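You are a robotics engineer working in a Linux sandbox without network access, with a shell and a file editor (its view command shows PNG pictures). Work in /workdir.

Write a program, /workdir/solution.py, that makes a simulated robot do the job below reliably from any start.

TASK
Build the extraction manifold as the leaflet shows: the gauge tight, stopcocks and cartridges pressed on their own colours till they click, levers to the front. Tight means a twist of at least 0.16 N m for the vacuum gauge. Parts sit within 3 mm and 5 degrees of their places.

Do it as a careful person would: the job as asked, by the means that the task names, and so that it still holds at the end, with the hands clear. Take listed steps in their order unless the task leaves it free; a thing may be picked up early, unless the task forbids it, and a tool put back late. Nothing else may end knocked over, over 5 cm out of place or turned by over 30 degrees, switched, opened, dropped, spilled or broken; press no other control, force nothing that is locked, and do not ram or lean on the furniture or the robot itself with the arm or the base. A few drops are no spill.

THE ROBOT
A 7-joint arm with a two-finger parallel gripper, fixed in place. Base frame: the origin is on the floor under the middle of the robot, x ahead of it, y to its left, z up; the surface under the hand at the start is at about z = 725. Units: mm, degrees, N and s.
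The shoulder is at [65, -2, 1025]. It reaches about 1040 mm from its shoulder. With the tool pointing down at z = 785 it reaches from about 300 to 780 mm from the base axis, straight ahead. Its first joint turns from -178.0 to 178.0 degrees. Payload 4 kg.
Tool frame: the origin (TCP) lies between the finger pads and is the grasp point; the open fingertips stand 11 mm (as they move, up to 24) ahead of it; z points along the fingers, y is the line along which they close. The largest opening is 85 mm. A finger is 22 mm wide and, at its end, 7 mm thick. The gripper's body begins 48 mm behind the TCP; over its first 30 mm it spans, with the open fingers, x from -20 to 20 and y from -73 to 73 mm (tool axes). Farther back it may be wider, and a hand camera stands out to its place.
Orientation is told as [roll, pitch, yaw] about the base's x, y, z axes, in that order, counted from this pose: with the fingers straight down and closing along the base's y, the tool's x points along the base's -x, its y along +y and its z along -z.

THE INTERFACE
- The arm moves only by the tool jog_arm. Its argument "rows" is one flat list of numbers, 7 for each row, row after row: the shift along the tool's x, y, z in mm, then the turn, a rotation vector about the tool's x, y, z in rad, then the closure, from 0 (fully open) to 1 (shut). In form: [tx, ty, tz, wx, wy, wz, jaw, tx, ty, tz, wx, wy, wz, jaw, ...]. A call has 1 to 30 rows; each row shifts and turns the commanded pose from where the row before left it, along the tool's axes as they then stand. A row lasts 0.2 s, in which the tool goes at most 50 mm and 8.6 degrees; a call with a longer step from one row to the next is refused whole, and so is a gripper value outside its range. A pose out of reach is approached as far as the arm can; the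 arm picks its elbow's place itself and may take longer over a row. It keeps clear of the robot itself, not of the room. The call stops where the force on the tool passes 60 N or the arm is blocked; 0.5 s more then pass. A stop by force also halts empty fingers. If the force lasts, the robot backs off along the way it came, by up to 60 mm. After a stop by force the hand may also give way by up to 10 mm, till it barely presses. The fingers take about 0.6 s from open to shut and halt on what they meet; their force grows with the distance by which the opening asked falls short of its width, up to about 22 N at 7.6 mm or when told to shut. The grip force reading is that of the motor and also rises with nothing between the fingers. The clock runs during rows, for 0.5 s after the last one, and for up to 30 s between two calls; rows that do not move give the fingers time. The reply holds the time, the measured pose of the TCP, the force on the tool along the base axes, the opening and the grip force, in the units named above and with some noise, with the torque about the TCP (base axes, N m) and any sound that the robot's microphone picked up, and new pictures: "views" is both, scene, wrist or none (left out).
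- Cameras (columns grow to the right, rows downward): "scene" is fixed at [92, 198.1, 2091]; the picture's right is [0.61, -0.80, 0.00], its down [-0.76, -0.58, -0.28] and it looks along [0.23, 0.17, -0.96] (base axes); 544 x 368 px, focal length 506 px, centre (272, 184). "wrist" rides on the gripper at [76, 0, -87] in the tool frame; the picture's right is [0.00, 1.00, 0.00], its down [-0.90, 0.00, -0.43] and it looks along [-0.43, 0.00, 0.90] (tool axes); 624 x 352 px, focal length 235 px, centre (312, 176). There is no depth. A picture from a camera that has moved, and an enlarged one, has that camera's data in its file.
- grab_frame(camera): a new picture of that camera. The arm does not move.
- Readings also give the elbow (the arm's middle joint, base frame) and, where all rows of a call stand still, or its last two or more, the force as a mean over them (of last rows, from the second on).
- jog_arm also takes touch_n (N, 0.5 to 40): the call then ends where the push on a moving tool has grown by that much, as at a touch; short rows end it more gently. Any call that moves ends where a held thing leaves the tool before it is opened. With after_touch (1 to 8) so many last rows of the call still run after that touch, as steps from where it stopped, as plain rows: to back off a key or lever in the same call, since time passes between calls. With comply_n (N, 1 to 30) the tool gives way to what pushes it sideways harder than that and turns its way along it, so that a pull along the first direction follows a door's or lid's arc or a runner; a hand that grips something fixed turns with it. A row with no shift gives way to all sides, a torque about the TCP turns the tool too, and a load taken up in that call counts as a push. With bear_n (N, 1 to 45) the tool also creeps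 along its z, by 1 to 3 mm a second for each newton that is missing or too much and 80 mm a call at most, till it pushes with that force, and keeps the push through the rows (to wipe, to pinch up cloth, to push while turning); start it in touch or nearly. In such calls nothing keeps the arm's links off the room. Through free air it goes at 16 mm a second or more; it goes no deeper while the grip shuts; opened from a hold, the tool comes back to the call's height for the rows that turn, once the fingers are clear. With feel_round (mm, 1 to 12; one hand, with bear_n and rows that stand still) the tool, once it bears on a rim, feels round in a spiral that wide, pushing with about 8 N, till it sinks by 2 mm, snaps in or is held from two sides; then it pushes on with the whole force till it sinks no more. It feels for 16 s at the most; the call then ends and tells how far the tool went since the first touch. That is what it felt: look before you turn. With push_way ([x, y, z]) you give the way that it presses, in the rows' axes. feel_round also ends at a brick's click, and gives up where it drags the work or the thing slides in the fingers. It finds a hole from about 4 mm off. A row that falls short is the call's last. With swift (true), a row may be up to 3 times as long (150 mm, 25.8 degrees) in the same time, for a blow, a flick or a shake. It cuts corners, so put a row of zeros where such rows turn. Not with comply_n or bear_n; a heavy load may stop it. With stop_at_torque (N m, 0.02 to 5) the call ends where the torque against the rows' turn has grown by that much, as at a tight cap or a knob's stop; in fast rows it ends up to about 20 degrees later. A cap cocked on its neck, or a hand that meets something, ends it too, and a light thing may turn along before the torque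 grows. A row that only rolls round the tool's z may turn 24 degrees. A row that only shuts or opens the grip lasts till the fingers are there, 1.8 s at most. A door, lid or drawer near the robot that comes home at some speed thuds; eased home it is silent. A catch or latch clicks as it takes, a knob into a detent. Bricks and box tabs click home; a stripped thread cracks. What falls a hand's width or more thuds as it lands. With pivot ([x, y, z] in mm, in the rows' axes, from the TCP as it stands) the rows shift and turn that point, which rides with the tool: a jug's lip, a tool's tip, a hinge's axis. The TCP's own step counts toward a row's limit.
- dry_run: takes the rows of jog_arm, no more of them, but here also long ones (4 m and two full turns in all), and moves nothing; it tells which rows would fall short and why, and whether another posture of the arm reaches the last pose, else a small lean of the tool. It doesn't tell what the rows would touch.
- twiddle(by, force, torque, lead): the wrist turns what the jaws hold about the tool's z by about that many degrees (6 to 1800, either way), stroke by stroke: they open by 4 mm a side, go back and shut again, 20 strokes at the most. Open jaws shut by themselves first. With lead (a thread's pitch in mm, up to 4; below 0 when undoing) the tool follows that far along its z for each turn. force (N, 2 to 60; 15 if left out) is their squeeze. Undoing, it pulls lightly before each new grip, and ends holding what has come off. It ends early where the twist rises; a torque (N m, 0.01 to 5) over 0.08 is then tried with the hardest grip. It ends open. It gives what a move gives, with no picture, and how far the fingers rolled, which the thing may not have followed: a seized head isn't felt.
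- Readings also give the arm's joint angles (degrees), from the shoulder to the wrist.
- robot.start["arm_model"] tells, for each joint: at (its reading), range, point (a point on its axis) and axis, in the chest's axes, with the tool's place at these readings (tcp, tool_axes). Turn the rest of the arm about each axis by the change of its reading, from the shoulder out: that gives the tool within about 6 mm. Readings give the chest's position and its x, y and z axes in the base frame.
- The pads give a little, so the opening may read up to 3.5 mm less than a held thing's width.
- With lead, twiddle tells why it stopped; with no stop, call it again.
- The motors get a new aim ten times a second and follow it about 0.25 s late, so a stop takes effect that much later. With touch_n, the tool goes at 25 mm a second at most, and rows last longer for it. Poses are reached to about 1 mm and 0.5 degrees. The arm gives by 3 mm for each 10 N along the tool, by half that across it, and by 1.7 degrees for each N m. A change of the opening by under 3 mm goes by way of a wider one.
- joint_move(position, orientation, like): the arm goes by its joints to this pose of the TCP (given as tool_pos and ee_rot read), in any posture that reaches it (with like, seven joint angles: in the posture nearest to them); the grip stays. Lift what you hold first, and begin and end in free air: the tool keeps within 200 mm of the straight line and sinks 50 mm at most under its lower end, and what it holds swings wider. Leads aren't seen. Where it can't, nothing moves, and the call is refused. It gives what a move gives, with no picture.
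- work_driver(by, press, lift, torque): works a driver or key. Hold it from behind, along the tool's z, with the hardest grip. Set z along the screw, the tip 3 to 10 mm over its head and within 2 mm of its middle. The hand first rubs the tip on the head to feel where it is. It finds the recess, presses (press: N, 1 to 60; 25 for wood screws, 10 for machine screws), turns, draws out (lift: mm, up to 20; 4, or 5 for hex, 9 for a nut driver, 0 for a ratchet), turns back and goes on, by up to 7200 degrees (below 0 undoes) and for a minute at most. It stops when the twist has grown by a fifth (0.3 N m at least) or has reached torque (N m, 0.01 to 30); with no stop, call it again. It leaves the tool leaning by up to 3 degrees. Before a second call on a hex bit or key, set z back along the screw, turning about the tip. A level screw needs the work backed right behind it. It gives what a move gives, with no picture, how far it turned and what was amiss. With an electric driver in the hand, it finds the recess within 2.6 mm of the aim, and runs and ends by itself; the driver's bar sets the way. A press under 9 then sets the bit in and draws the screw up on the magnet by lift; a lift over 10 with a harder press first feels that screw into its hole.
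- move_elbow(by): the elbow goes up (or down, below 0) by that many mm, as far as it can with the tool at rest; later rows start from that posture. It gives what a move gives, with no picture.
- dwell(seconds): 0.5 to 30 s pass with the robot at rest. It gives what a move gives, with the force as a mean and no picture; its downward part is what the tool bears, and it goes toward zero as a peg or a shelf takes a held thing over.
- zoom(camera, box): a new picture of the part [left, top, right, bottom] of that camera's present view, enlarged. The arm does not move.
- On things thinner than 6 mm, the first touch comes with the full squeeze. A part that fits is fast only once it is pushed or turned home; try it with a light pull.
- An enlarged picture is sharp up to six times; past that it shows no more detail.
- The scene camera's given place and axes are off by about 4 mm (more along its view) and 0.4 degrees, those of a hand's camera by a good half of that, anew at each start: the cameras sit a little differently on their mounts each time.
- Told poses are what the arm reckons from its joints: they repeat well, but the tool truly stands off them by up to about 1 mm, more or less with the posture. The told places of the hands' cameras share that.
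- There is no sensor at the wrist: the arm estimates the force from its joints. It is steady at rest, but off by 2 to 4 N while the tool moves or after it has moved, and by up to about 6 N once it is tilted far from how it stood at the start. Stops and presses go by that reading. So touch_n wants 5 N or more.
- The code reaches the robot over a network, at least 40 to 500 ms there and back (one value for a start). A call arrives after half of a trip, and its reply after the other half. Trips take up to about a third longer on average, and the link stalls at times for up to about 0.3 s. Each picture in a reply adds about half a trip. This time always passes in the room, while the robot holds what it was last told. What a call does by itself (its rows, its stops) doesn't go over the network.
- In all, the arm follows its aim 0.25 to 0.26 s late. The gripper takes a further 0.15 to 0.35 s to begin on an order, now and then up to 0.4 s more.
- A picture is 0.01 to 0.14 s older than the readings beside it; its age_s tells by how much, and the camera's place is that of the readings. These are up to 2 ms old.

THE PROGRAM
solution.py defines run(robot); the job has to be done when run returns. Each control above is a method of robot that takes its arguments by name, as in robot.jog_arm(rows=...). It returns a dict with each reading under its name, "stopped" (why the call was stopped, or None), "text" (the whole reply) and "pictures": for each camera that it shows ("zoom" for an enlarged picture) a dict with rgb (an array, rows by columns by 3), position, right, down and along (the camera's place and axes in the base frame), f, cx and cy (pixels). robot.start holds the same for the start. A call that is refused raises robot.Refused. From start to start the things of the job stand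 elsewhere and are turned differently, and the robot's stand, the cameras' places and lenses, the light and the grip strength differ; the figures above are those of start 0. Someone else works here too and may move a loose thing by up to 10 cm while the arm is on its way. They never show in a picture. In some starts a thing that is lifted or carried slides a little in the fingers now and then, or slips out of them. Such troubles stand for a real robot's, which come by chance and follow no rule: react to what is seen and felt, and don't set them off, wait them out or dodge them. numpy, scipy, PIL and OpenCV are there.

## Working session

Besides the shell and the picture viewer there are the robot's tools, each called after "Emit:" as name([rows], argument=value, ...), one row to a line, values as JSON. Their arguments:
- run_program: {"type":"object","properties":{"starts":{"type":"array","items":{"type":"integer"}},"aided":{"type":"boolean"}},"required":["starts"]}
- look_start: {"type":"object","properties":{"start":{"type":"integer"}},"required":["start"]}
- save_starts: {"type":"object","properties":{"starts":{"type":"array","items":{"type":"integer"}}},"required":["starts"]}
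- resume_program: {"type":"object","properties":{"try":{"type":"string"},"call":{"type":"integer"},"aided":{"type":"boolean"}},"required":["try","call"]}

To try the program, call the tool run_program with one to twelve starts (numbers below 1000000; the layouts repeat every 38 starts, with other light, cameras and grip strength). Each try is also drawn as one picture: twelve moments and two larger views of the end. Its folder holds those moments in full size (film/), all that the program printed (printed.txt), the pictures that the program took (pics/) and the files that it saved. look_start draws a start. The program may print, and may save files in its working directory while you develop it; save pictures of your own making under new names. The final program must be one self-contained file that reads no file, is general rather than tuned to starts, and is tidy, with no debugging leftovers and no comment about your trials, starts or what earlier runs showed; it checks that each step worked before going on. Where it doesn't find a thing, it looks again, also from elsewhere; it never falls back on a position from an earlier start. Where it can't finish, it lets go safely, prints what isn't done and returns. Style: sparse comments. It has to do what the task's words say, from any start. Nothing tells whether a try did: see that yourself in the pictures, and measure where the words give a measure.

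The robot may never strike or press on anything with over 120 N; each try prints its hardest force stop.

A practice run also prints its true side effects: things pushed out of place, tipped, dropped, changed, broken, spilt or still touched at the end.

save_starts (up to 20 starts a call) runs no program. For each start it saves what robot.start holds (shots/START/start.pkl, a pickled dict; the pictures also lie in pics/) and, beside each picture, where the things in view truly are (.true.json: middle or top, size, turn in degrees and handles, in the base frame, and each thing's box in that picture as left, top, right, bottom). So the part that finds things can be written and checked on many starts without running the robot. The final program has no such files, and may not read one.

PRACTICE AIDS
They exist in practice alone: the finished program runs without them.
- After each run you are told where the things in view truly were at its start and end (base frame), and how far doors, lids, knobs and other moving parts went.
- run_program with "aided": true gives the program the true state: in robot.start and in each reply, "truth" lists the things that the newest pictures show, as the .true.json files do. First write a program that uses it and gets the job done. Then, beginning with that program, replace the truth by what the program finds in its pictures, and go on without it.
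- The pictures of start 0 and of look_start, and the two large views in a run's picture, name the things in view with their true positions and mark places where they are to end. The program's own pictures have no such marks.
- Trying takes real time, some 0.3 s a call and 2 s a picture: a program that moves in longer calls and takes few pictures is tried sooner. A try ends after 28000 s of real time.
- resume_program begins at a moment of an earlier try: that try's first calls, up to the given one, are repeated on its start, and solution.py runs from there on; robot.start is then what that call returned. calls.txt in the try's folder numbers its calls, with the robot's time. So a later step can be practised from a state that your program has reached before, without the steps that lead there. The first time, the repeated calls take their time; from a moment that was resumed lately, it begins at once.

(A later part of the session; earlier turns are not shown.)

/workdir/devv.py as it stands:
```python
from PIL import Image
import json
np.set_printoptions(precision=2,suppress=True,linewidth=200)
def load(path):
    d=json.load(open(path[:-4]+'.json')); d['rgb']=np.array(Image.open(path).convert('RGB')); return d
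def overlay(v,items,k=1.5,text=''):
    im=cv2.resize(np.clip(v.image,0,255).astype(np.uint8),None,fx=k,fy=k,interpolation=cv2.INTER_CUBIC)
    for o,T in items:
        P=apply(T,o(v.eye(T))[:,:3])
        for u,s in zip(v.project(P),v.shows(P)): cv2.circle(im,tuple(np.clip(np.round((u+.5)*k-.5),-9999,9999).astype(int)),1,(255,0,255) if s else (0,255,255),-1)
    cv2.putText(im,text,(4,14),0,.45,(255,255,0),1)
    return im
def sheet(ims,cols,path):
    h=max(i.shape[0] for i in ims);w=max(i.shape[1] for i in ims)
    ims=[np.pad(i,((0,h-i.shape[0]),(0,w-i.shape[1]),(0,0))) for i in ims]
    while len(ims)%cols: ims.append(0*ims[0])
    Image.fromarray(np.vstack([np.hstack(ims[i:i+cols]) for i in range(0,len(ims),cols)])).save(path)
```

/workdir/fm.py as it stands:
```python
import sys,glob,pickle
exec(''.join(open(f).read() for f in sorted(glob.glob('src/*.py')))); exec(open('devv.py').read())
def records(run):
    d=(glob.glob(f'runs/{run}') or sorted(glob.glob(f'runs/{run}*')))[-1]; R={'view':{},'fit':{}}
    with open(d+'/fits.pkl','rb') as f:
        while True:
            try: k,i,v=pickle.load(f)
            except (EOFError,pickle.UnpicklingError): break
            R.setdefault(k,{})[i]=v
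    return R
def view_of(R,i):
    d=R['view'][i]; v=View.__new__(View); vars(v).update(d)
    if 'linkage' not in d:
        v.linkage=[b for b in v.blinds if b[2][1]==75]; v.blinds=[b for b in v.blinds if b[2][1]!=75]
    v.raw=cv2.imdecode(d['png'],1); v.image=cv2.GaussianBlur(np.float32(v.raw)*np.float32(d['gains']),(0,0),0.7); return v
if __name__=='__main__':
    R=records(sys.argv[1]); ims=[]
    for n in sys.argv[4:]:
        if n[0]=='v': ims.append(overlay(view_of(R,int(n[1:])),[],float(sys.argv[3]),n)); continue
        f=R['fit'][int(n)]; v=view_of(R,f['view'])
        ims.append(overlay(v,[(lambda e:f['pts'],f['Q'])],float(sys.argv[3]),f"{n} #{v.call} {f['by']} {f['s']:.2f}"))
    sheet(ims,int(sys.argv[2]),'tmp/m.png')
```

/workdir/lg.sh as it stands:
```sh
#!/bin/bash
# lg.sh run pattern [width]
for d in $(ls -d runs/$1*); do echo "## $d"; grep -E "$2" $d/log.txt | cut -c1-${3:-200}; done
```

Emit:
run_program(starts=[38,40,44,49,57,77,79,83], aided=true)

```text
start 38: the program ran to its end; ended at 584 s after 381 calls; force stops 0; side effects: none; picture: runs/019_start38/film.png
truly, at the start (base frame, mm): vacuum tank middle [474.0, 373.0, 771.0], turned 52.0 degrees; grey tube rack middle [146.0, 539.0, 760.0], turned -37.0 degrees; collection tube middle [202.0, 745.0, 763.0], turned -38.0 degrees; collection tube middle [235.0, 719.0, 763.0], turned -38.0 degrees; collection tube middle [268.0, 693.0, 763.0], turned -38.0 degrees; collection tube middle [301.0, 666.0, 763.0], turned -38.0 degrees; manifold lid middle [427.0, 583.0, 739.0], turned -5.0 degrees; red cartridge middle [549.0, 194.0, 763.0], turned -40.0 degrees; yellow stopcock middle [482.0, 182.0, 762.0], turned -60.0 degrees; yellow cartridge middle [613.0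, 140.0, 763.0], turned -40.0 degrees; green cartridge middle [517.0, 221.0, 763.0], turned -40.0 degrees; blue cartridge middle [581.0, 167.0, 763.0], turned -40.0 degrees; vacuum gauge middle [600.0, 222.0, 760.0], turned -40.0 degrees; white fittings stand middle [568.0, 184.0, 739.0], turned -40.0 degrees
truly, at the end (base frame, mm): vacuum tank middle [474.0, 373.0, 771.0], turned 52.0 degrees; grey tube rack middle [455.0, 347.0, 773.0], turned -127.0 degrees; manifold lid middle [454.0, 346.0, 826.0], turned 52.0 degrees; red stopcock middle [419.0, 293.0, 849.0], turned 52.0 degrees; red cartridge middle [416.0, 296.0, 893.0], turned -14.0 degrees; yellow stopcock middle [445.0, 326.0, 849.0], turned 51.0 degrees; yellow cartridge middle [441.0, 329.0, 893.0], turned -13.0 degrees; green stopcock middle [471.0, 359.0, 849.0], turned 51.0 degrees; green cartridge middle [467.0, 363.0, 893.0], turned -38.0 degrees; blue stopcock middle [497.0, 393.0, 849.0], turned 51.0 degrees; blue cartridge middle [493.0, 396.0, 893.0], turned -13.0 degrees; vacuum gauge middle [544.0, 462.0, 774.0], turned 64.0 degrees; white fittings stand middle [568.0, 184.0, 739.0], turned -40.0 degrees; leaflet middle [641.0, 711.0, 858.0], turned -46.0 degrees
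The manifold is built.

start 40: the program ran to its end; ended at 594 s after 385 calls; force stops 0; side effects: none; picture: runs/019_start40/film.png
truly, at the start (base frame, mm): vacuum tank middle [348.0, 455.0, 771.0], turned 124.0 degrees; grey tube rack middle [29.0, 613.0, 760.0], turned -43.0 degrees; collection tube middle [104.0, 668.0, 763.0], turned -42.0 degrees; collection tube middle [135.0, 640.0, 763.0], turned -42.0 degrees; collection tube middle [166.0, 611.0, 763.0], turned -42.0 degrees; collection tube middle [198.0, 583.0, 763.0], turned -42.0 degrees; manifold lid middle [195.0, 793.0, 739.0], turned -116.0 degrees; red stopcock middle [506.0, 211.0, 762.0], turned -18.0 degrees; red cartridge middle [498.0, 279.0, 763.0], turned -33.0 degrees; yellow stopcock middle [433.0, 259.0, 762.0], turned -53.0 degrees; yellow cartridge middle [569.0, 233.0, 763.0], turned -33.0 degrees; green stopcock middle [542.0, 188.0, 762.0], turned -3.0 degrees; green cartridge middle [463.0, 302.0, 763.0], turned -33.0 degrees; blue stopcock middle [469.0, 235.0, 762.0], turned -43.0 degrees; blue cartridge middle [533.0, 256.0, 763.0], turned -33.0 degrees; vacuum gauge middle [545.0, 313.0, 760.0], turned -33.0 degrees
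truly, at the end (base frame, mm): vacuum tank middle [348.0, 455.0, 771.0], turned 124.0 degrees; grey tube rack middle [367.0, 429.0, 773.0], turned -56.0 degrees; manifold lid middle [366.0, 428.0, 826.0], turned 124.0 degrees; red stopcock middle [405.0, 378.0, 849.0], turned 124.0 degrees; red cartridge middle [402.0, 375.0, 893.0], turned -27.0 degrees; yellow stopcock middle [382.0, 413.0, 849.0], turned 124.0 degrees; yellow cartridge middle [378.0, 410.0, 893.0], turned 5.0 degrees; green stopcock middle [358.0, 448.0, 849.0], turned 124.0 degrees; green cartridge middle [355.0, 445.0, 893.0], turned -27.0 degrees; blue stopcock middle [335.0, 482.0, 849.0], turned 124.0 degrees; blue cartridge middle [331.0, 480.0, 893.0], turned 5.0 degrees; vacuum gauge middle [285.0, 549.0, 774.0], turned 87.0 degrees; white tube stand middle [151.0, 626.0, 738.0], turned -42.0 degrees; leaflet middle [562.0, 722.0, 858.0], turned -46.0 degrees; white fittings stand middle [518.0, 271.0, 739.0], turned -33.0 degrees
The manifold is built.

start 44: the program ran to its end; ended at 738 s after 387 calls; force stops 0; side effects: none; picture: runs/019_start44/film.png
truly, at the start (base frame, mm): vacuum tank middle [518.0, -44.0, 771.0], turned -2.0 degrees; grey tube rack middle [422.0, 145.0, 760.0], turned -174.0 degrees; collection tube middle [480.0, 389.0, 763.0], turned -128.0 degrees; collection tube middle [454.0, 355.0, 763.0], turned -128.0 degrees; collection tube middle [428.0, 322.0, 763.0], turned -128.0 degrees; collection tube middle [403.0, 289.0, 763.0], turned -128.0 degrees; manifold lid middle [582.0, 160.0, 739.0], turned -90.0 degrees; red stopcock middle [350.0, -255.0, 762.0], turned -68.0 degrees; red cartridge middle [397.0, -206.0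, 763.0], turned -83.0 degrees; yellow stopcock middle [339.0, -169.0, 762.0], turned -103.0 degrees; yellow cartridge middle [408.0, -289.0, 763.0], turned -83.0 degrees; green stopcock middle [356.0, -298.0, 762.0], turned -53.0 degrees; green cartridge middle [391.0, -164.0, 763.0], turned -83.0 degrees; blue stopcock middle [344.0, -212.0, 762.0], turned -93.0 degrees; blue cartridge middle [402.0, -247.0, 763.0], turned -83.0 degrees; vacuum gauge middle [453.0, -219.0, 760.0], turned -83.0 degrees
truly, at the end (base frame, mm): vacuum tank middle [518.0, -44.0, 771.0], turned -2.0 degrees; grey tube rack middle [484.0, -43.0, 773.0], turned 178.0 degrees; manifold lid middle [484.0, -42.0, 826.0], turned -2.0 degrees; red stopcock middle [421.0, -44.0, 849.0], turned -3.0 degrees; red cartridge middle [421.0, -40.0, 893.0], turned -66.0 degrees; yellow stopcock middle [463.0, -46.0, 849.0], turned -2.0 degrees; yellow cartridge middle [463.0, -41.0, 893.0], turned -65.0 degrees; green stopcock middle [505.0, -48.0, 849.0], turned -3.0 degrees; green cartridge middle [505.0, -43.0, 893.0], turned -67.0 degrees; blue stopcock middle [547.0, -49.0, 849.0], turned -3.0 degrees; blue cartridge middle [547.0, -44.0, 893.0], turned -66.0 degrees; vacuum gauge middle [631.0, -49.0, 774.0], turned 15.0 degrees; leaflet middle [814.0, 57.0, 858.0], turned -85.0 degrees; white fittings stand middle [403.0, -226.0, 739.0], turned -83.0 degrees
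The manifold is built.

start 49: the program ran to its end; ended at 823 s after 435 calls; force stops 0; side effects: none; picture: runs/019_start49/film.png
truly, at the start (base frame, mm): vacuum tank middle [639.0, 161.0, 771.0], turned -9.0 degrees; grey tube rack middle [832.0, 239.0, 760.0], turned -92.0 degrees; collection tube middle [552.0, 457.0, 763.0], turned -88.0 degrees; collection tube middle [553.0, 415.0, 763.0], turned -88.0 degrees; collection tube middle [554.0, 373.0, 763.0], turned -88.0 degrees; collection tube middle [556.0, 331.0, 763.0], turned -88.0 degrees; manifold lid middle [762.0, 503.0, 739.0], turned -53.0 degrees; red stopcock middle [588.0, -230.0, 762.0], turned -58.0 degrees; red cartridge middle [626.0, -173.0, 763.0], turned -73.0 degrees; yellow stopcock middle [564.0, -146.0, 762.0], turned -93.0 degrees; yellow cartridge middle [650.0, -254.0, 763.0], turned -73.0 degrees; green stopcock middle [601.0, -271.0, 762.0], turned -43.0 degrees; green cartridge middle [614.0, -133.0, 763.0], turned -73.0 degrees; blue stopcock middle [576.0, -187.0, 762.0], turned -83.0 degrees; blue cartridge middle [638.0, -213.0, 763.0], turned -73.0 degrees; vacuum gauge middle [684.0, -178.0, 760.0], turned -73.0 degrees
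truly, at the end (base frame, mm): vacuum tank middle [639.0, 161.0, 771.0], turned -9.0 degrees; grey tube rack middle [606.0, 167.0, 773.0], turned -9.0 degrees; manifold lid middle [607.0, 166.0, 826.0], turned -9.0 degrees; red stopcock middle [544.0, 171.0, 849.0], turned -9.0 degrees; red cartridge middle [545.0, 176.0, 893.0], turned -36.0 degrees; yellow stopcock middle [585.0, 165.0, 849.0], turned -9.0 degrees; yellow cartridge middle [586.0, 170.0, 893.0], turned -36.0 degrees; green stopcock middle [627.0, 158.0, 849.0], turned -9.0 degrees; green cartridge middle [627.0, 163.0, 893.0], turned -38.0 degrees; blue stopcock middle [668.0, 152.0, 849.0], turned -9.0 degrees; blue cartridge middle [669.0, 156.0, 893.0], turned -35.0 degrees; vacuum gauge middle [751.0, 143.0, 774.0], turned 31.0 degrees; white tube stand middle [554.0, 395.0, 738.0], turned -88.0 degrees; leaflet middle [987.0, 73.0, 858.0], turned -89.0 degrees; white fittings stand middle [636.0, -192.0, 739.0], turned -73.0 degrees
The manifold is built.

start 57: the program ran to its end; ended at 712 s after 439 calls; force stops 0; side effects: none; picture: runs/019_start57/film.png
truly, at the start (base frame, mm): vacuum tank middle [349.0, 537.0, 771.0], turned 175.0 degrees; grey tube rack middle [28.0, 636.0, 760.0], turned -41.0 degrees; collection tube middle [61.0, 763.0, 763.0], turned -51.0 degrees; collection tube middle [88.0, 730.0, 763.0], turned -51.0 degrees; collection tube middle [114.0, 697.0, 763.0], turned -51.0 degrees; collection tube middle [140.0, 665.0, 763.0], turned -51.0 degrees; manifold lid middle [179.0, 859.0, 739.0], turned 0.0 degrees; red stopcock middle [555.0, 223.0, 762.0], turned -37.0 degrees; red cartridge middle [569.0, 290.0, 763.0], turned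 -52.0 degrees; yellow stopcock middle [501.0, 292.0, 762.0], turned -72.0 degrees; yellow cartridge middle [621.0, 224.0, 763.0], turned -52.0 degrees; green stopcock middle [581.0, 190.0, 762.0], turned -22.0 degrees; green cartridge middle [544.0, 323.0, 763.0], turned -52.0 degrees; blue stopcock middle [527.0, 258.0, 762.0], turned -62.0 degrees; blue cartridge middle [595.0, 257.0, 763.0], turned -52.0 degrees; vacuum gauge middle [625.0, 307.0, 760.0], turned -52.0 degrees
truly, at the end (base frame, mm): vacuum tank middle [349.0, 537.0, 771.0], turned 175.0 degrees; grey tube rack middle [381.0, 535.0, 773.0], turned -5.0 degrees; manifold lid middle [381.0, 533.0, 826.0], turned 175.0 degrees; red stopcock middle [444.0, 533.0, 849.0], turned 175.0 degrees; red cartridge middle [444.0, 528.0, 893.0], turned -34.0 degrees; yellow stopcock middle [403.0, 536.0, 849.0], turned 176.0 degrees; yellow cartridge middle [402.0, 532.0, 893.0], turned -5.0 degrees; green stopcock middle [361.0, 540.0, 849.0], turned 174.0 degrees; green cartridge middle [360.0, 535.0, 893.0], turned -30.0 degrees; blue stopcock middle [319.0, 544.0, 849.0], turned 175.0 degrees; blue cartridge middle [318.0, 539.0, 893.0], turned -5.0 degrees; vacuum gauge middle [236.0, 547.0, 774.0], turned 90.0 degrees; white tube stand middle [101.0, 714.0, 738.0], turned -51.0 degrees; leaflet middle [624.0, 742.0, 858.0], turned -52.0 degrees; white fittings stand middle [585.0, 276.0, 739.0], turned -52.0 degrees
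gauge: it slipped out of the fingers
green stopcock: it keeps turning in the fingers
The manifold is built.

start 77: the program ran to its end; ended at 616 s after 390 calls; force stops 0; side effects: none; picture: runs/019_start77/film.png
truly, at the start (base frame, mm): vacuum tank middle [318.0, 547.0, 771.0], turned 134.0 degrees; grey tube rack middle [197.0, 361.0, 760.0], turned 147.0 degrees; collection tube middle [77.0, 624.0, 763.0], turned -48.0 degrees; collection tube middle [106.0, 593.0, 763.0], turned -48.0 degrees; collection tube middle [134.0, 562.0, 763.0], turned -48.0 degrees; collection tube middle [162.0, 531.0, 763.0], turned -48.0 degrees; manifold lid middle [193.0, 777.0, 739.0], turned 64.0 degrees; red stopcock middle [494.0, 120.0, 762.0], turned -22.0 degrees; red cartridge middle [491.0, 188.0, 763.0], turned -37.0 degrees; yellow stopcock middle [425.0, 172.0, 762.0], turned -57.0 degrees; yellow cartridge middle [558.0, 138.0, 763.0], turned -37.0 degrees; green stopcock middle [529.0, 95.0, 762.0], turned -7.0 degrees; green cartridge middle [458.0, 213.0, 763.0], turned -37.0 degrees; blue stopcock middle [459.0, 146.0, 762.0], turned -47.0 degrees; blue cartridge middle [525.0, 163.0, 763.0], turned -37.0 degrees; vacuum gauge middle [541.0, 219.0, 760.0], turned -37.0 degrees
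truly, at the end (base frame, mm): vacuum tank middle [318.0, 547.0, 771.0], turned 134.0 degrees; grey tube rack middle [342.0, 524.0, 773.0], turned 134.0 degrees; manifold lid middle [341.0, 524.0, 826.0], turned 134.0 degrees; red stopcock middle [388.0, 482.0, 849.0], turned 134.0 degrees; red cartridge middle [385.0, 478.0, 893.0], turned -18.0 degrees; yellow stopcock middle [359.0, 512.0, 849.0], turned 134.0 degrees; yellow cartridge middle [355.0, 509.0, 893.0], turned 16.0 degrees; green stopcock middle [330.0, 542.0, 849.0], turned 134.0 degrees; green cartridge middle [326.0, 539.0, 893.0], turned -18.0 degrees; blue stopcock middle [301.0, 572.0, 849.0], turned 134.0 degrees; blue cartridge middle [297.0, 570.0, 893.0], turned 16.0 degrees; vacuum gauge middle [240.0, 628.0, 774.0], turned 94.0 degrees; white tube stand middle [120.0, 578.0, 738.0], turned -48.0 degrees; leaflet middle [536.0, 657.0, 858.0], turned -58.0 degrees
The manifold is built.

start 79: the program ran to its end; ended at 625 s after 387 calls; force stops 0; side effects: none; picture: runs/019_start79/film.png
truly, at the start (base frame, mm): vacuum tank middle [480.0, 381.0, 771.0], turned -145.0 degrees; grey tube rack middle [92.0, 536.0, 760.0], turned -47.0 degrees; collection tube middle [83.0, 651.0, 763.0], turned -37.0 degrees; collection tube middle [117.0, 626.0, 763.0], turned -37.0 degrees; collection tube middle [151.0, 601.0, 763.0], turned -37.0 degrees; collection tube middle [185.0, 576.0, 763.0], turned -37.0 degrees; manifold lid middle [283.0, 435.0, 739.0], turned -146.0 degrees; red stopcock middle [580.0, 199.0, 762.0], turned -38.0 degrees; red cartridge middle [596.0, 265.0, 763.0], turned -53.0 degrees; yellow stopcock middle [527.0, 269.0, 762.0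], turned -73.0 degrees; yellow cartridge middle [646.0, 198.0, 763.0], turned -53.0 degrees; green stopcock middle [606.0, 165.0, 762.0], turned -23.0 degrees; green cartridge middle [570.0, 299.0, 763.0], turned -53.0 degrees; blue stopcock middle [553.0, 234.0, 762.0], turned -63.0 degrees; blue cartridge middle [621.0, 232.0, 763.0], turned -53.0 degrees; vacuum gauge middle [651.0, 281.0, 760.0], turned -53.0 degrees
truly, at the end (base frame, mm): vacuum tank middle [480.0, 381.0, 771.0], turned -145.0 degrees; grey tube rack middle [509.0, 400.0, 773.0], turned -145.0 degrees; manifold lid middle [506.0, 400.0, 826.0], turned -145.0 degrees; red stopcock middle [556.0, 439.0, 849.0], turned -146.0 degrees; red cartridge middle [558.0, 436.0, 893.0], turned -30.0 degrees; yellow stopcock middle [521.0, 416.0, 849.0], turned -145.0 degrees; yellow cartridge middle [524.0, 412.0, 893.0], turned -29.0 degrees; green stopcock middle [486.0, 392.0, 849.0], turned -146.0 degrees; green cartridge middle [489.0, 388.0, 893.0], turned -55.0 degrees; blue stopcock middle [452.0, 368.0, 849.0], turned -145.0 degrees; blue cartridge middle [455.0, 364.0, 893.0], turned -32.0 degrees; vacuum gauge middle [387.0, 317.0, 774.0], turned 64.0 degrees; white fittings stand middle [611.0, 251.0, 739.0], turned -53.0 degrees; leaflet middle [657.0, 563.0, 858.0], turned -46.0 degrees
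The manifold is built.

start 83: the program ran to its end; ended at 60 s after 39 calls; force stops 0; side effects: none; picture: runs/019_start83/film.png
truly, at the start (base frame, mm): vacuum tank middle [414.0, 436.0, 771.0], turned -82.0 degrees; grey tube rack middle [100.0, 491.0, 760.0], turned -36.0 degrees; collection tube middle [112.0, 605.0, 763.0], turned -46.0 degrees; collection tube middle [141.0, 575.0, 763.0], turned -46.0 degrees; collection tube middle [171.0, 545.0, 763.0], turned -46.0 degrees; collection tube middle [200.0, 515.0, 763.0], turned -46.0 degrees; manifold lid middle [281.0, 716.0, 739.0], turned -129.0 degrees; red stopcock middle [573.0, 160.0, 762.0], turned -10.0 degrees; red cartridge middle [556.0, 226.0, 763.0], turned -25.0 degrees; yellow stopcock middle [495.0, 196.0, 762.0], turned -45.0 degrees; yellow cartridge middle [633.0, 190.0, 763.0], turned -25.0 degrees; green stopcock middle [613.0, 142.0, 762.0], turned 5.0 degrees; green cartridge middle [518.0, 243.0, 763.0], turned -25.0 degrees; blue stopcock middle [533.0, 178.0, 762.0], turned -35.0 degrees; blue cartridge middle [594.0, 208.0, 763.0], turned -25.0 degrees; vacuum gauge middle [598.0, 266.0, 760.0], turned -25.0 degrees
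truly, at the end (base frame, mm): vacuum tank middle [414.0, 436.0, 771.0], turned -82.0 degrees; grey tube rack middle [100.0, 491.0, 760.0], turned -36.0 degrees; collection tube middle [112.0, 605.0, 763.0], turned -46.0 degrees; collection tube middle [141.0, 575.0, 763.0], turned -46.0 degrees; collection tube middle [171.0, 545.0, 763.0], turned -46.0 degrees; collection tube middle [200.0, 515.0, 763.0], turned -46.0 degrees; manifold lid middle [281.0, 716.0, 739.0], turned -129.0 degrees; red stopcock middle [573.0, 160.0, 762.0], turned -10.0 degrees; red cartridge middle [556.0, 226.0, 763.0], turned -25.0 degrees; yellow stopcock middle [495.0, 197.0, 762.0], turned -45.0 degrees; yellow cartridge middle [633.0, 190.0, 763.0], turned -25.0 degrees; green stopcock middle [613.0, 142.0, 762.0], turned 5.0 degrees; green cartridge middle [518.0, 243.0, 763.0], turned -25.0 degrees; blue stopcock middle [533.0, 178.0, 762.0], turned -35.0 degrees; blue cartridge middle [594.0, 208.0, 763.0], turned -25.0 degrees; vacuum gauge middle [694.0, 331.0, 739.0], turned -4.0 degrees
gauge: it slipped out of the fingers
gauge: it isn't in its place
gauge: it isn't in its place
Not done: gauge, tightening the gauge, rack, tube 1, tube 2, tube 3, tube 4, lid, red stopcock, yellow stopcock, green stopcock, blue stopcock, red cartridge, yellow cartridge, green cartridge, blue cartridge
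```

```bash
cd /workdir && for s in 57 83; do echo "## $s"; awk '/=== gauge/{p=1} /=== tighten/{p=0} p' runs/019_start$s/log.txt | cut -c1-260 | head -50; done
```

```text
## 57
=== gauge at call 18 real 22
#19 25.3 8 travel<travel [624.9,306.1,827.9] [0.1,0.0,-112.3] F[-1.2,0.1,-2.2] M0.15 w52.1 j24,56,51
fit29 tray sight<pick s0.91 d[-0.1 0. 0. 0. 0. 0. ] -> [582.2 273. 725. -52.1 0. ]
fit30 above pick<set_gauge s0.97 d[0. 0. 0. 0. 0. 0.] -> [624.8 306.3 744. -52.1 0. ]
#22 26.8 2 pick<set_gauge [625.2,305.9,804.7] [0.0,0.0,-112.3] F[-0.5,-0.8,-0.1] M0.1 w52.1 j23,57,51
#23 28.2 4 align<pick [625.1,305.8,801.6] [0.1,0.0,-111.8] F[0.4,-0.9,-3.3] M0.03 w52.1 j23,58,52
#24 30.3 7 pick<set_gauge touch=9 [625.3,305.6,787.6] [0.1,0.0,-111.8] F[-1.5,1.1,0.3] M0.18 w52.1 j23,58,52
#25 32.2 2 grip<pick [625.4,305.8,788.1] [0.1,0.0,-111.8] F[-2.4,-0.3,1.6] M0.19 w39.5 j23,58,52
fit31 above pick<set_gauge s0.83 d[0.2 -0.3 0. 0. 0. 0. ] -> [625.4 305.6 744. -52.1 0. ]
fit32 carried __init__<pick s0.85 d[0. -0.1 0.4 0. -0.4 0. ] -> [625.6 306. 770.9 68.2 0.4]
#27 33.5 2 pick<set_gauge [625.4,305.7,801.7] [0.2,0.1,-111.8] F[-0.3,1.0,-0.9] M0.07 w39.5 j23,58,51
#28 34.7 25 travel<travel [627.2,307.7,855.5] [0.7,0.9,-111.7] F[-0.1,0.9,0.9] M0.21 w0.0 j22,56,50 >> stopped in row 3: the held thing left the tool; the commanded pose is now the measured one
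!!! gauge Slipped('it slipped out of the fingers') [('set_gauge', 1175), ('bring', 1006), ('travel', 915), ('travel', 633), ('follow', 580)]
TRUTH [([625.0, 306.0, 760.0], -54.0, 0, [744.0, 776.0])]
#29 36.1 2 grip<back_off [625.9,306.9,849.4] [0.4,0.5,-111.7] F[-1.8,0.2,-0.6] M-0.01 w12.0 j22,56,50
#30 38.0 6 travel<travel [624.8,306.4,939.4] [0.4,0.1,-111.7] F[-1.1,1.9,0.6] M0.14 w12.0 j22,46,48
=== gauge at call 30 real 36
#31 40.6 6 travel<travel [623.3,305.7,824.2] [-0.3,-0.3,-112.1] F[-0.9,-1.0,0.2] M0.06 w52.1 j22,56,50
fit33 tray sight<pick s0.89 d[0.1 0. 0. 0. 0. 0. ] -> [582.2 272.9 725. -52.1 0. ]
fit34 above pick<set_gauge s0.97 d[-0.1 -0.3 0. 0. 0. 0. ] -> [624.5 306. 744. -52.1 0. ]
#34 42.1 2 pick<set_gauge [623.2,305.0,801.4] [-0.3,-0.4,-112.1] F[0.2,0.7,-1.8] M0.11 w52.1 j21,57,50
#35 43.6 4 align<pick [623.5,305.2,799.6] [-0.2,-0.3,-112.1] F[-1.0,1.4,-2.1] M0.15 w52.1 j21,57,50
#36 45.0 4 align<pick [624.5,306.3,801.2] [-0.1,0.2,-112.1] F[-0.9,1.7,-0.3] M0.11 w52.1 j21,58,50
#37 47.0 7 pick<set_gauge touch=9 [624.2,306.1,786.7] [-0.1,0.2,-112.1] F[-1.4,-0.7,-0.5] M0.1 w52.1 j21,58,51
#38 49.0 2 grip<pick [624.3,306.1,787.0] [-0.1,0.2,-112.1] F[0.4,-1.2,0.6] M0.08 w39.5 j21,58,51
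fit35 above pick<set_gauge s0.81 d[0.3 -0.3 0. 0. 0. 0. ] -> [624.2 305.7 744. -52.1 0. ]
fit36 carried __init__<pick s0.80 d[0. -0.1 0.5 0. -0.5 0. ] -> [624.3 306.1 771. 67.9 0.5]
#40 50.4 2 pick<set_gauge [624.6,305.7,801.4] [-0.1,0.2,-112.1] F[-1.3,0.4,-1.2] M0.12 w39.5 j22,58,51
#41 56.1 25 travel<travel [236.2,547.0,888.2] [0.0,0.1,32.0] F[-1.4,0.6,-1.3] M0.3 w39.5 j-11,71,134
fit37 tank sight<bring s0.93 d[-0.2 0.2 0.1 0. 0. 0. ] -> [381.8 533.7 725.1 175.1 0. ]
fit38 carried track<check_hold s0.82 d[0. 0.2 -0.3 0. 0.1 0. ] -> [236.3 546.9 871.9 -148. 0.3]
HOLD gauge tilt 0.1 err [0.2 0.1 0.2] yaw 2.0 true tilt 0
#44 58.4 6 lower<insert [236.3,546.9,816.2] [0.0,0.1,31.9] F[-0.9,-0.8,0.4] M0.12 w39.5 j-11,75,133
#45 60.0 5 align<lower [236.0,546.7,811.6] [0.0,0.1,32.0] F[-0.9,1.3,-1.0] M0.16 w39.5 j-11,76,133
#46 61.5 4 align<lower [235.9,546.9,812.6] [0.0,0.1,32.0] F[-1.4,0.0,-0.3] M0.19 w39.5 j-11,76,133
#47 62.9 4 align<lower [236.7,546.0,812.9] [-0.2,0.6,32.0] F[-0.7,-0.3,-0.7] M0.06 w39.5 j-12,75,133
#48 64.3 4 align<lower [236.5,546.0,812.8] [-0.5,0.0,32.5] F[-1.5,0.7,-1.1] M0.23 w39.5 j-11,76,133
#49 67.4 11 lower<insert touch=7 [236.0,545.3,805.2] [-0.1,0.1,32.2] F[-0.4,-1.9,-0.8] M0.14 w39.5 j-10,76,133 >> TOUCH
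## 83
=== gauge at call 18 real 26
#19 30.7 8 travel<travel [598.2,265.8,828.5] [0.0,-0.3,-85.0] F[-0.2,1.3,0.8] M-0.02 w52.1 j18,69,79
fit34 tray sight<pick s0.91 d[-0.3 -0.2 0. 0. 0. 0. ] -> [575.2 216.8 725. -25. 0. ]
fit35 above pick<set_gauge s0.97 d[0.2 0. 0. 0. 0. 0. ] -> [598.1 265.6 744. -25. 0. ]
#22 32.9 2 pick<set_gauge [597.6,266.1,804.0] [0.0,0.1,-85.1] F[-0.4,1.3,1.4] M0.15 w52.4 j19,70,80
#23 34.5 4 align<pick [598.5,265.5,801.6] [0.1,0.0,-85.0] F[-0.3,1.3,0.0] M0.1 w52.1 j19,70,80
#24 36.9 7 pick<set_gauge touch=9 [598.1,265.4,787.3] [0.1,0.1,-85.0] F[-0.2,1.6,0.3] M0.15 w52.1 j18,71,80
#25 39.0 2 grip<pick [598.0,265.3,787.4] [0.1,0.1,-85.0] F[0.1,0.8,0.3] M0.14 w39.7 j18,71,80
fit36 above pick<set_gauge s0.74 d[0. -0.5 0. 0. 0. 0. ] -> [597.8 265.2 744. -25. 0. ]
fit37 carried __init__<pick s0.81 d[0. 0.2 0.5 0. -0.4 0. ] -> [597.8 265.6 771. 95. 0.4]
#27 40.8 2 pick<set_gauge [597.9,265.5,802.0] [0.1,0.0,-85.0] F[-0.1,0.9,-0.8] M-0.05 w39.7 j18,70,80
#28 43.1 17 travel<travel [554.9,281.3,884.5] [0.1,0.1,-63.0] F[0.8,0.5,0.6] M0.09 w0.0 j14,74,95 >> stopped in row 8: the held thing left the tool; the commanded pose is now the measured one
!!! gauge Slipped('it slipped out of the fingers') [('set_gauge', 1175), ('bring', 1006), ('travel', 915), ('travel', 633), ('follow', 580)]
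TRUTH [([707.0, 331.0, 739.0], 1.0, 48, [707.0, 770.0])]
#29 44.7 2 grip<back_off [555.5,280.8,884.4] [0.1,0.0,-63.2] F[0.3,0.3,-0.8] M0.18 w11.9 j14,74,95
#30 46.7 6 travel<travel [555.3,279.9,945.1] [0.1,0.0,-63.2] F[0.7,1.3,-0.1] M0.09 w11.9 j14,68,94
=== gauge at call 30 real 43
#31 49.7 7 travel<travel [598.5,264.6,828.6] [-0.1,-0.1,-85.1] F[0.4,1.4,1.6] M0.02 w52.1 j18,69,79
fit38 tray sight<pick s0.96 d[0.3 0. 0. 0. 0. 0. ] -> [575.4 216.6 725. -25. 0. ]
fit39 above pick<set_gauge s0.00 d[0. 0. 0. 0. 0. 0.] -> [598.3 265.6 744. -25. 0. ]
!!! gauge Trouble("it isn't in its place") [('set_gauge', 1173), ('pick', 967)]
TRUTH [([694.0, 331.0, 739.0], -4.0, 48, [707.0, 770.0])]
#34 52.6 6 travel<travel [598.8,264.1,944.9] [0.0,-0.1,-85.1] F[-0.1,1.3,-0.1] M-0.04 w52.1 j20,59,77
=== gauge at call 34 real 47
#35 54.8 6 travel<travel [598.6,265.0,828.4] [0.0,-0.1,-85.1] F[0.0,1.0,0.7] M0.03 w52.1 j19,69,80
fit40 tray sight<pick s0.96 d[-0.3 -0.1 0. 0. 0. 0. ] -> [575.1 216.6 725. -25. 0. ]
fit41 above pick<set_gauge s0.00 d[0. 0. 0. 0. 0. 0.] -> [598. 265.6 744. -25. 0. ]
!!! gauge Trouble("it isn't in its place") [('set_gauge', 1173), ('pick', 967)]
TRUTH [([694.0, 331.0, 739.0], -4.0, 48, [707.0, 770.0])]
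#38 57.8 6 travel<travel [598.9,264.4,945.5] [0.0,-0.1,-85.1] F[-0.5,1.4,0.2] M0.16 w52.1 j21,59,78
#39 59.6 5 travel<travel [598.7,264.5,950.5] [0.0,-0.1,-85.1] F[0.1,1.3,-0.1] M0.18 w52.1 j21,59,78
END real 51
```

```bash
cd /workdir && awk '/=== green stopcock/{p=1} /=== blue stopcock/{p=0} p' runs/019_start57/log.txt | grep -E "HOLD|!!!|===|check_lever" | cut -c1-220; ./lg.sh 019 "SLID" 160; grep -l "left the tool" runs/0{0,1}*/log.txt
```

```text
=== green stopcock at call 292 real 401
#305 513.1 5 check_lever<fit_stopcock [358.3,498.2,892.2] [-0.1,0.5,85.2] F[-0.8,-1.3,-0.4] M0.08 w12.9 j56,70,-126
HOLD green stopcock SLID [-1.1 -0.3 -3.2 0. 4. 0. ] tilt 4.2 err [2. 0.7 -0.4] yaw -12.9 true tilt 3
fit125 above check_lever<fit_stopcock s0.69 d[0.1 -0.2 0. 0. 0. 0. ] -> [358.4 497. 856. 175.1 4.2]
#307 514.9 4 check_lever<fit_stopcock [343.0,490.7,889.3] [0.1,-3.9,70.1] F[0.5,-0.3,0.2] M0.15 w12.9 j59,80,-137
HOLD green stopcock tilt 0.2 err [0.1 1.6 -0.9] yaw 1.9 true tilt 1
fit127 above check_lever<fit_stopcock s0.73 d[0.1 -0.1 0. 0. 0. 0. ] -> [343.5 492.1 853.1 174.9 0.2]
#309 517.2 7 check_lever<fit_stopcock [375.2,489.3,888.5] [0.1,-3.7,104.4] F[-2.1,-1.1,-0.5] M0.13 w12.9 j50,74,-104
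HOLD green stopcock tilt 0.1 err [2.5 1.3 -0.7] yaw -33.2 true tilt 1
fit129 above check_lever<fit_stopcock s0.78 d[0.1 0.1 0. 0. 0. 0. ] -> [374.9 490.4 852.3 174.8 0.1]
#311 519.5 7 check_lever<fit_stopcock [339.5,492.6,888.5] [0.0,-3.8,65.8] F[0.8,0.1,0.3] M0.14 w12.9 j60,80,-141
HOLD green stopcock tilt 0.1 err [0.7 1.4 -0.7] yaw 5.8 true tilt 1
fit131 above check_lever<fit_stopcock s0.71 d[0.3 0. 0. 0. 0. 0. ] -> [340. 493.7 852.3 174.8 0.1]
!!! green stopcock Trouble('it keeps turning in the fingers') [('fit_stopcock', 1296), ('check_lever', 1313)]
=== green stopcock at call 313 real 436
#316 525.4 6 check_lever<fit_stopcock [342.5,489.8,888.0] [-0.2,-3.7,70.0] F[0.2,0.2,-0.4] M0.16 w12.9 j59,80,-137
HOLD green stopcock tilt 0.2 err [0.7 1.6 -1.2] yaw 1.6 true tilt 1
fit134 above check_lever<fit_stopcock s0.73 d[0.1 -0.1 0. 0. 0. 0. ] -> [343.2 491. 851.8 174.6 0.2]
## runs/019_start38
## runs/019_start40
## runs/019_start44
## runs/019_start49
HOLD tube 3 SLID [0. -0.2 -3. 0. 0. 0. ] tilt 0.1 err [0.7 0.6 0.4] yaw 179.9 true tilt 0
## runs/019_start57
HOLD rack SLID [0.1 -0.3 2.3 0. -0.3 0. ] tilt 0.1 err [-0.4 -0.3 0.1] yaw 0.3 true tilt 0
HOLD tube 3 SLID [0. 0. -2.7 0. 0.1 0. ] tilt 0.0 err [0. -0.3 -0.5] yaw 0.2 true tilt 0
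HOLD green stopcock SLID [-1.1 -0.3 -3.2 0. 4. 0. ] tilt 4.2 err [2. 0.7 -0.4] yaw -12.9 true tilt 3
## runs/019_start77
## runs/019_start79
HOLD tube 4 SLID [-0.1 -0.1 -1.2 0. 0.2 0. ] tilt 0.2 err [-0.1 -0.1 -0.6] yaw 0.3 true tilt 0
## runs/019_start83
runs/015_start1/log.txt
runs/019_start57/log.txt
runs/019_start83/log.txt
```

```bash
cd /workdir && grep -B6 -A3 "left the tool" runs/015_start1/log.txt | cut -c1-230; grep "===" runs/015_start1/log.txt | tail -4; python3 fm.py 019_start57 3 0.7 125 127 129 131 134; grep -h FELL runs/018*/log.txt | cut -c1-170
```

```text
#226 401.3 16 travel<travel [481.0,90.0,1044.9] [-0.2,0.0,-47.9] F[-0.2,0.8,-0.4] M0.06 w12.9 j-61,84,97
fit86 tank recognise<survey s0.37 d[-2. -2.1 -11.6 0. 0. 1.5] -> [345.6 523.6 713.4 133.5 0. ]
#229 408.1 22 travel<travel [-65.6,411.7,1044.7] [-0.2,0.0,23.6] F[0.8,-0.6,-0.3] M-0.01 w12.9 j-68,84,70
fit87 tank recognise<survey s0.17 d[-3.4 1.2 1.3 0. 0. 1.5] -> [344.1 520.3 726.3 133.5 0. ]
#232 416.2 29 travel<travel [470.2,-132.1,1044.9] [0.2,-0.1,-128.2] F[-0.3,0.4,0.2] M0.07 w12.9 j-26,85,62
fit88 tank recognise<survey s0.20 d[-2.4 -2.7 -13.4 0. 0. 1.5] -> [346.4 523.6 711.6 133.5 0. ]
#235 422.4 19 travel<travel [228.3,396.6,1044.1] [-0.2,0.2,-51.7] F[-0.1,-0.2,-0.1] M0.08 w0.0 j-56,85,41 >> heard: thud | stopped in row 19: the held thing left the tool; the commanded pose is now the measured one
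!!! red stopcock Slipped('it slipped out of the fingers') [('fit_stopcock', 1229), ('bring', 948), ('sight', 811), ('survey', 780), ('travel', 845), ('travel', 599), ('follow', 547)]
TRUTH [([286.0, 390.0, 730.0], -109.0, 90, [721.0, 740.0])]
#236 423.9 2 grip<back_off [228.3,396.6,1044.2] [-0.2,0.2,-51.8] F[-0.3,-0.2,-0.1] M0.1 w12.0 j-56,85,41
=== lid at call 189 real 294
=== red stopcock at call 210 real 317
=== red stopcock at call 237 real 356
=== red stopcock at call 241 real 360
FELL gauge from [543. 338. 886.] tank [29. -203. 161.] -> [([541.0, 381.0, 741.0], 99.0, 180, [725.0, 757.0])] [array([71., -206., 16.])]
FELL rack from [343. 288. 928.] tank [0. 1. 203.] -> [([344.0, 288.0, 773.0], 97.0, 0, [738.0, 809.0])] [array([0., 0., 48.])]
FELL lid from [263. 554. 898.] tank [274. 51. 173.] -> [([269.0, 591.0, 739.0], -87.0, 0, [725.0, 753.0])] [array([310., 41., 14.])]
FELL gauge from [489. 231. 886.] tank [108. -308. 161.] -> [([560.0, 232.0, 741.0], -35.0, 180, [725.0, 757.0])] [array([167., -347., 16.])]
FELL rack from [149. 445. 930.] tank [-49. 62. 205.] -> [([16.0, 438.0, 744.0], -81.0, 115, [699.0, 789.0])] [array([-163., 133., 19.])]
FELL lid from [275. 346. 900.] tank [-2. -91. 175.] -> [([249.0, 439.0, 832.0], 43.0, 0, [818.0, 846.0])] [array([29., 1., 107.])]
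FELL gauge from [495. 315. 885.] tank [135. -149. 160.] -> [] []
FELL rack from [293. 314. 929.] tank [-1. 0. 204.] -> [([172.0, 365.0, 744.0], 49.0, 115, [699.0, 789.0])] [array([-44., 125., 19.])]
FELL lid from [339. 336. 897.] tank [46. -19. 172.] -> [([263.0, 501.0, 739.0], 86.0, 0, [725.0, 753.0])] [array([118., 148., 14.])]
FELL gauge from [580. 290. 886.] tank [2. 132. 161.] -> [] []
FELL tube 1 from [179. 577. 914.] tank [171. -332. 189.] -> [([97.0, 645.0, 774.0], -43.0, 32, [741.0, 808.0])] [array([201., -434., 49.])]
FELL tube 2 from [488. 385. 905.] tank [24. 1. 180.] -> [([110.0, 647.0, 759.0], -102.0, 90, [747.0, 770.0])] [array([189., -428., 34.])]
FELL tube 3 from [362. 496. 910.] tank [65. -161. 185.] -> [([337.0, 511.0, 747.0], -108.0, 90, [737.0, 757.0])] [array([78., -188., 22.])]
FELL tube 4 from [258. 548. 912.] tank [122. -263. 187.] -> [] []
FELL red stopcock from [564. 392. 901.] tank [-42. 38. 176.] -> [([501.0, 301.0, 730.0], -151.0, 90, [721.0, 740.0])] [array([61., 78., 5.])]
FELL yellow stopcock from [528. 332. 900.] tank [21. 68. 175.] -> [([422.0, 274.0, 732.0], -101.0, 76, [718.0, 746.0])] [array([141., 56., 7.])]
FELL green stopcock from [524. 324. 902.] tank [29. 72. 176.] -> [([460.0, 270.0, 730.0], 101.0, 90, [721.0, 740.0])] [array([112., 81., 5.])]
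FELL blue stopcock from [528. 272. 901.] tank [55. 117. 176.] -> [([224.0, 71.0, 12.0], -39.0, 34, [-9.0, 33.0])] [array([419., 112., -713.])]
FELL red cartridge from [560. 436. 962.] tank [-64. -1. 237.] -> [([564.0, 481.0, 849.0], -13.0, 82, [831.0, 868.0])] [array([-93., -35., 124.])]
FELL yellow cartridge from [525. 412. 966.] tank [-22. -0. 241.] -> [([531.0, 410.0, 847.0], 35.0, 90, [836.0, 859.0])] [array([-25., 5., 122.])]
FELL green cartridge from [489. 388. 965.] tank [22. -0. 240.] -> [] []
FELL blue cartridge from [455. 365. 962.] tank [63. -1. 237.] -> [([490.0, 322.0, 733.0], 122.0, 89, [720.0, 746.0])] [array([58., 55., 8.])]
FELL gauge from [652. 359. 886.] tank [330. 19. 161.] -> [([683.0, 349.0, 762.0], -28.0, 22, [740.0, 785.0])] [array([362., 21., 37.])]
FELL tube 1 from [396. 436. 905.] tank [63. 1. 180.] -> [] []
FELL tube 2 from [361. 450. 904.] tank [25. 2. 180.] -> [([354.0, 453.0, 807.0], -86.0, 26, [773.0, 842.0])] [array([18., 2., 82.])]
FELL tube 3 from [314. 467. 913.] tank [-25. 1. 188.] -> [([206.0, 543.0, 733.0], -81.0, 90, [723.0, 744.0])] [array([-153., 33., 8.])]
FELL tube 4 from [232. 552. 914.] tank [-131. 50. 189.] -> [] []
FELL red stopcock from [422. 393. 900.] tank [103. -31. 176.] -> [([449.0, 184.0, 730.0], -23.0, 90, [721.0, 740.0])] [array([203., -216., 6.])]
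FELL yellow stopcock from [317. 465. 902.] tank [-21. -1. 178.] -> [([122.0, 43.0, 145.0], -98.0, 90, [136.0, 154.0])] [array([-53., -465., -579.])]
FELL green stopcock from [356. 450. 901.] tank [21. -0. 177.] -> [([359.0, 429.0, 836.0], 87.0, 90, [823.0, 849.0])] [array([31., -19., 112.])]
FELL blue stopcock from [434. 406. 900.] tank [110. -14. 176.] -> [([389.0, 223.0, 737.0], -52.0, 37, [716.0, 757.0])] [array([133., -201., 13.])]
FELL red cartridge from [279. 480. 964.] tank [-62. -0. 240.] -> [([309.0, 464.0, 848.0], 43.0, 89, [838.0, 858.0])] [array([-28., -5., 124.])]
FELL yellow cartridge from [543. 360. 949.] tank [228. -19. 225.] -> [([610.0, 358.0, 760.0], 30.0, 90, [747.0, 774.0])] [array([291., 4., 36.])]
FELL green cartridge from [428. 415. 956.] tank [100. -8. 232.] -> [([518.0, 438.0, 733.0], 159.0, 89, [720.0, 746.0])] [array([177., 46., 9.])]
FELL blue cartridge from [438. 414. 959.] tank [110. -5. 235.] -> [([546.0, 355.0, 733.0], 63.0, 89, [720.0, 746.0])] [array([232., -22., 9.])]
FELL gauge from [536. 287. 887.] tank [198. 102. 162.] -> [] []
FELL tube 1 from [401. 531. 906.] tank [-61. 1. 181.] -> [([415.0, 534.0, 800.0], -59.0, 30, [766.0, 834.0])] [array([-63., 16., 75.])]
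FELL tube 2 from [215. 554. 914.] tank [-110. -180. 189.] -> [] []
FELL tube 3 from [411. 446. 904.] tank [24. -0. 179.] -> [([316.0, 459.0, 733.0], -76.0, 90, [723.0, 743.0])] [array([-2., -93., 8.])]
FELL tube 4 from [304. 464. 913.] tank [-9. -104. 188.] -> [([432.0, 720.0, 733.0], -138.0, 90, [722.0, 744.0])] [array([-244., 58., 8.])]
```

View /workdir/tmp/m.png

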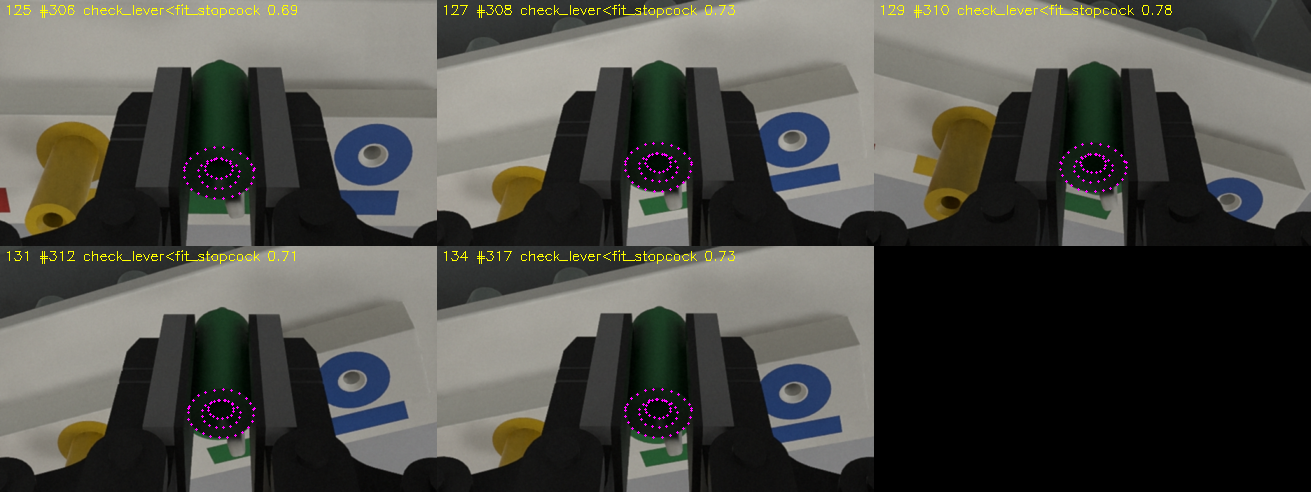

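```bash
cd /workdir && grep -H "SLID" runs/01[3-79]*/log.txt | sed 's/runs\///; s/\/log.txt:HOLD//' | cut -c1-110; echo; grep -h "HOLD gauge" runs/01[3-79]*/log.txt | cut -c1-100 | awk '{print $6,$7,$8,$10,$13}' | tr '\n' ';'; tail -5 runs/019_start57/calls.txt; ls runs/019_start57
```

```text
014_start8 tube 1 SLID [-11.2 0.2 12.4 0. -16.8 0. ] tilt 16.8 err [-18.7 -17.1 -15.4] yaw 0.8 true tilt 0
014_start8 tube 1 SLID [0. 0.1 -2.4 0. 2.4 0. ] tilt 2.7 err [-13.7 -11.8 -21.1] yaw 0.1 true tilt 17
014_start8 tube 1 SLID [1.2 0.1 -1.1 0. -0.8 0. ] tilt 1.1 err [-14.3 -11.6 -18.5] yaw 0.1 true tilt 14
015_start0 rack SLID [-0.8 -0.1 0.2 0. 2.1 0. ] tilt 1.8 err [-0.3 0.5 0. ] yaw -0.1 true tilt 0
016_start10 green stopcock SLID [2.7 -0.1 -4.2 0. 2.9 0. ] tilt 2.9 err [-3.8 -0.7 3.5] yaw -0.5 true tilt 0
016_start12 rack SLID [0.1 0.1 6.5 0. 1.1 0. ] tilt 1.1 err [0.1 0.6 -0.6] yaw -0.4 true tilt 0
016_start12 red stopcock SLID [2.7 -0.2 -3.6 0. 3.6 0. ] tilt 3.7 err [-1.7 3.3 3.5] yaw 0.7 true tilt 0
016_start12 green stopcock SLID [0.5 -0.1 -1.3 0. 0.7 0. ] tilt 0.8 err [-0.1 -0.8 -0.2] yaw -16.2 true tilt 1
016_start12 blue stopcock SLID [1.9 -0.2 -2.8 0. 3. 0. ] tilt 2.8 err [-1.4 2.2 2.9] yaw -0.0 true tilt 0
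016_start4 green stopcock SLID [2. -0.4 -2.7 0. 2.5 0. ] tilt 2.7 err [1.1 -2.9 2.2] yaw -0.4 true tilt 0
016_start4 blue stopcock SLID [1.6 0.4 -3.3 0. 4.1 0. ] tilt 3.9 err [-0.6 -2.8 2.4] yaw 16.4 true tilt 1
016_start5 red stopcock SLID [3.2 0. -4.2 0. 2.8 0. ] tilt 2.7 err [2. 3.5 3.8] yaw -0.4 true tilt 0
016_start5 green stopcock SLID [0.7 -0.1 -1.2 0. 0.3 0. ] tilt 0.2 err [-0.3 0.2 0.9] yaw -0.7 true tilt 0
016_start7 green stopcock SLID [0.2 -0.3 -1. 0. 1.7 0. ] tilt 1.7 err [0.5 0.7 1. ] yaw 0.1 true tilt 1
017_start14 tube 3 SLID [-0.1 -0.7 1.1 0. 0.3 0. ] tilt 0.3 err [-0.5 -0.1 -1.3] yaw -179.9 true tilt 1
017_start16 tube 4 SLID [0.2 0. -1.6 0. 0.6 0. ] tilt 0.8 err [-0.2 0.3 0.4] yaw 179.7 true tilt 1
017_start16 yellow cartridge SLID [0. -0.1 -1.7 0. 0.1 0. ] tilt 0.2 err [-0.5 0.5 -0.3] yaw 8.1 true tilt 0
017_start17 lid SLID [-1.7 0.1 5.1 0. 0.6 0. ] tilt 0.5 err [0.2 0.5 -0.6] yaw 0.3 true tilt 0
017_start17 red stopcock SLID [-0.3 0.2 -2.5 0. 1.4 0. ] tilt 1.3 err [0.6 2.1 0.4] yaw 12.3 true tilt 1
017_start46 tube 3 SLID [0. 0.1 -1.3 0. -0.1 0. ] tilt 0.1 err [-0.1 0. -0.4] yaw 179.5 true tilt 0
017_start46 red stopcock SLID [-0.5 -0.1 -2.1 0. 2.1 0. ] tilt 1.9 err [-1. -1. -0.5] yaw -13.4 true tilt 1
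019_start49 tube 3 SLID [0. -0.2 -3. 0. 0. 0. ] tilt 0.1 err [0.7 0.6 0.4] yaw 179.9 true tilt 0
019_start57 rack SLID [0.1 -0.3 2.3 0. -0.3 0. ] tilt 0.1 err [-0.4 -0.3 0.1] yaw 0.3 true tilt 0
019_start57 tube 3 SLID [0. 0. -2.7 0. 0.1 0. ] tilt 0.0 err [0. -0.3 -0.5] yaw 0.2 true tilt 0
019_start57 green stopcock SLID [-1.1 -0.3 -3.2 0. 4. 0. ] tilt 4.2 err [2. 0.7 -0.4] yaw -12.9 true tilt 3
019_start79 tube 4 SLID [-0.1 -0.1 -1.2 0. 0.2 0. ] tilt 0.2 err [-0.1 -0.1 -0.6] yaw 0.3 true tilt 0

[1.8 1. -1.6] -0.0 1;[-0. -0.6 -1.8] -0.1 2;[0.1 0.8 -0.3] 0.7 0;[-0.3 -0. -0.1] -0.3 0;[0.8 0. -0.6] -0.3 0;[-0.4 -0.3 -0.3] 0.1 1;[0.6 0.6 -0.1] -0.1 1;[-0.1 -0.3 0.6] -0.2 2;[-0.2 -0.1 -0.5] -0.0 0;[1.3 -0.2 0.6] 0.2 0;[-0.1 -0.4 0.1] -0.1 1;[-0.3 -0.4 -0.2] -0.1 0;[0.4 0.3 0.2] 0.1 1;[-0.2 -0.5 0.3] 0.3 0;[-0.9 0.5 -0.2] 0.2 1;[-1. -0.4 -0.7] 0.0 1;[-0.9 0.2 0.5] -0.3 1;[0.8 -1.3 -0.1] 6.1 0;[-0.2 0. 0.2] -7.2 0;[-0.7 0.5 0.2] 0.5 0;[-0.3 0.2 -0.8] -0.2 0;[0.9 -0.2 -0.5] -0.1 0;[0. 0.6 0.1] -0.3 0;[0.4 -0.6 -0.2] -0.4 2;[0.5 -0.2 0. yaw tilt;[0.3 -0.2 0. yaw tilt;[0.9 -0.4 0.7] -0.0 0;[-0.2 0.6 0.5] -0.5 1;[0.2 0.1 0.2] 2.0 0;[0.4 -0.6 -0.7] -0.3 0;[-0.1 0.3 -0.4] -0.1 0;435 707.2 s jog_arm
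436 708.4 s jog_arm
437 709.9 s jog_arm
438 710.0 s zoom
439 711.8 s jog_arm
calls.txt
film
film.png
fits.pkl
log.txt
pics
printed.txt
solution.py
state_0.pkl
state_112.pkl
state_131.pkl
state_15.pkl
state_152.pkl
state_174.pkl
state_18.pkl
state_193.pkl
state_244.pkl
state_266.pkl
state_292.pkl
state_30.pkl
state_313.pkl
state_328.pkl
state_350.pkl
state_372.pkl
state_393.pkl
state_414.pkl
state_49.pkl
state_89.pkl
```

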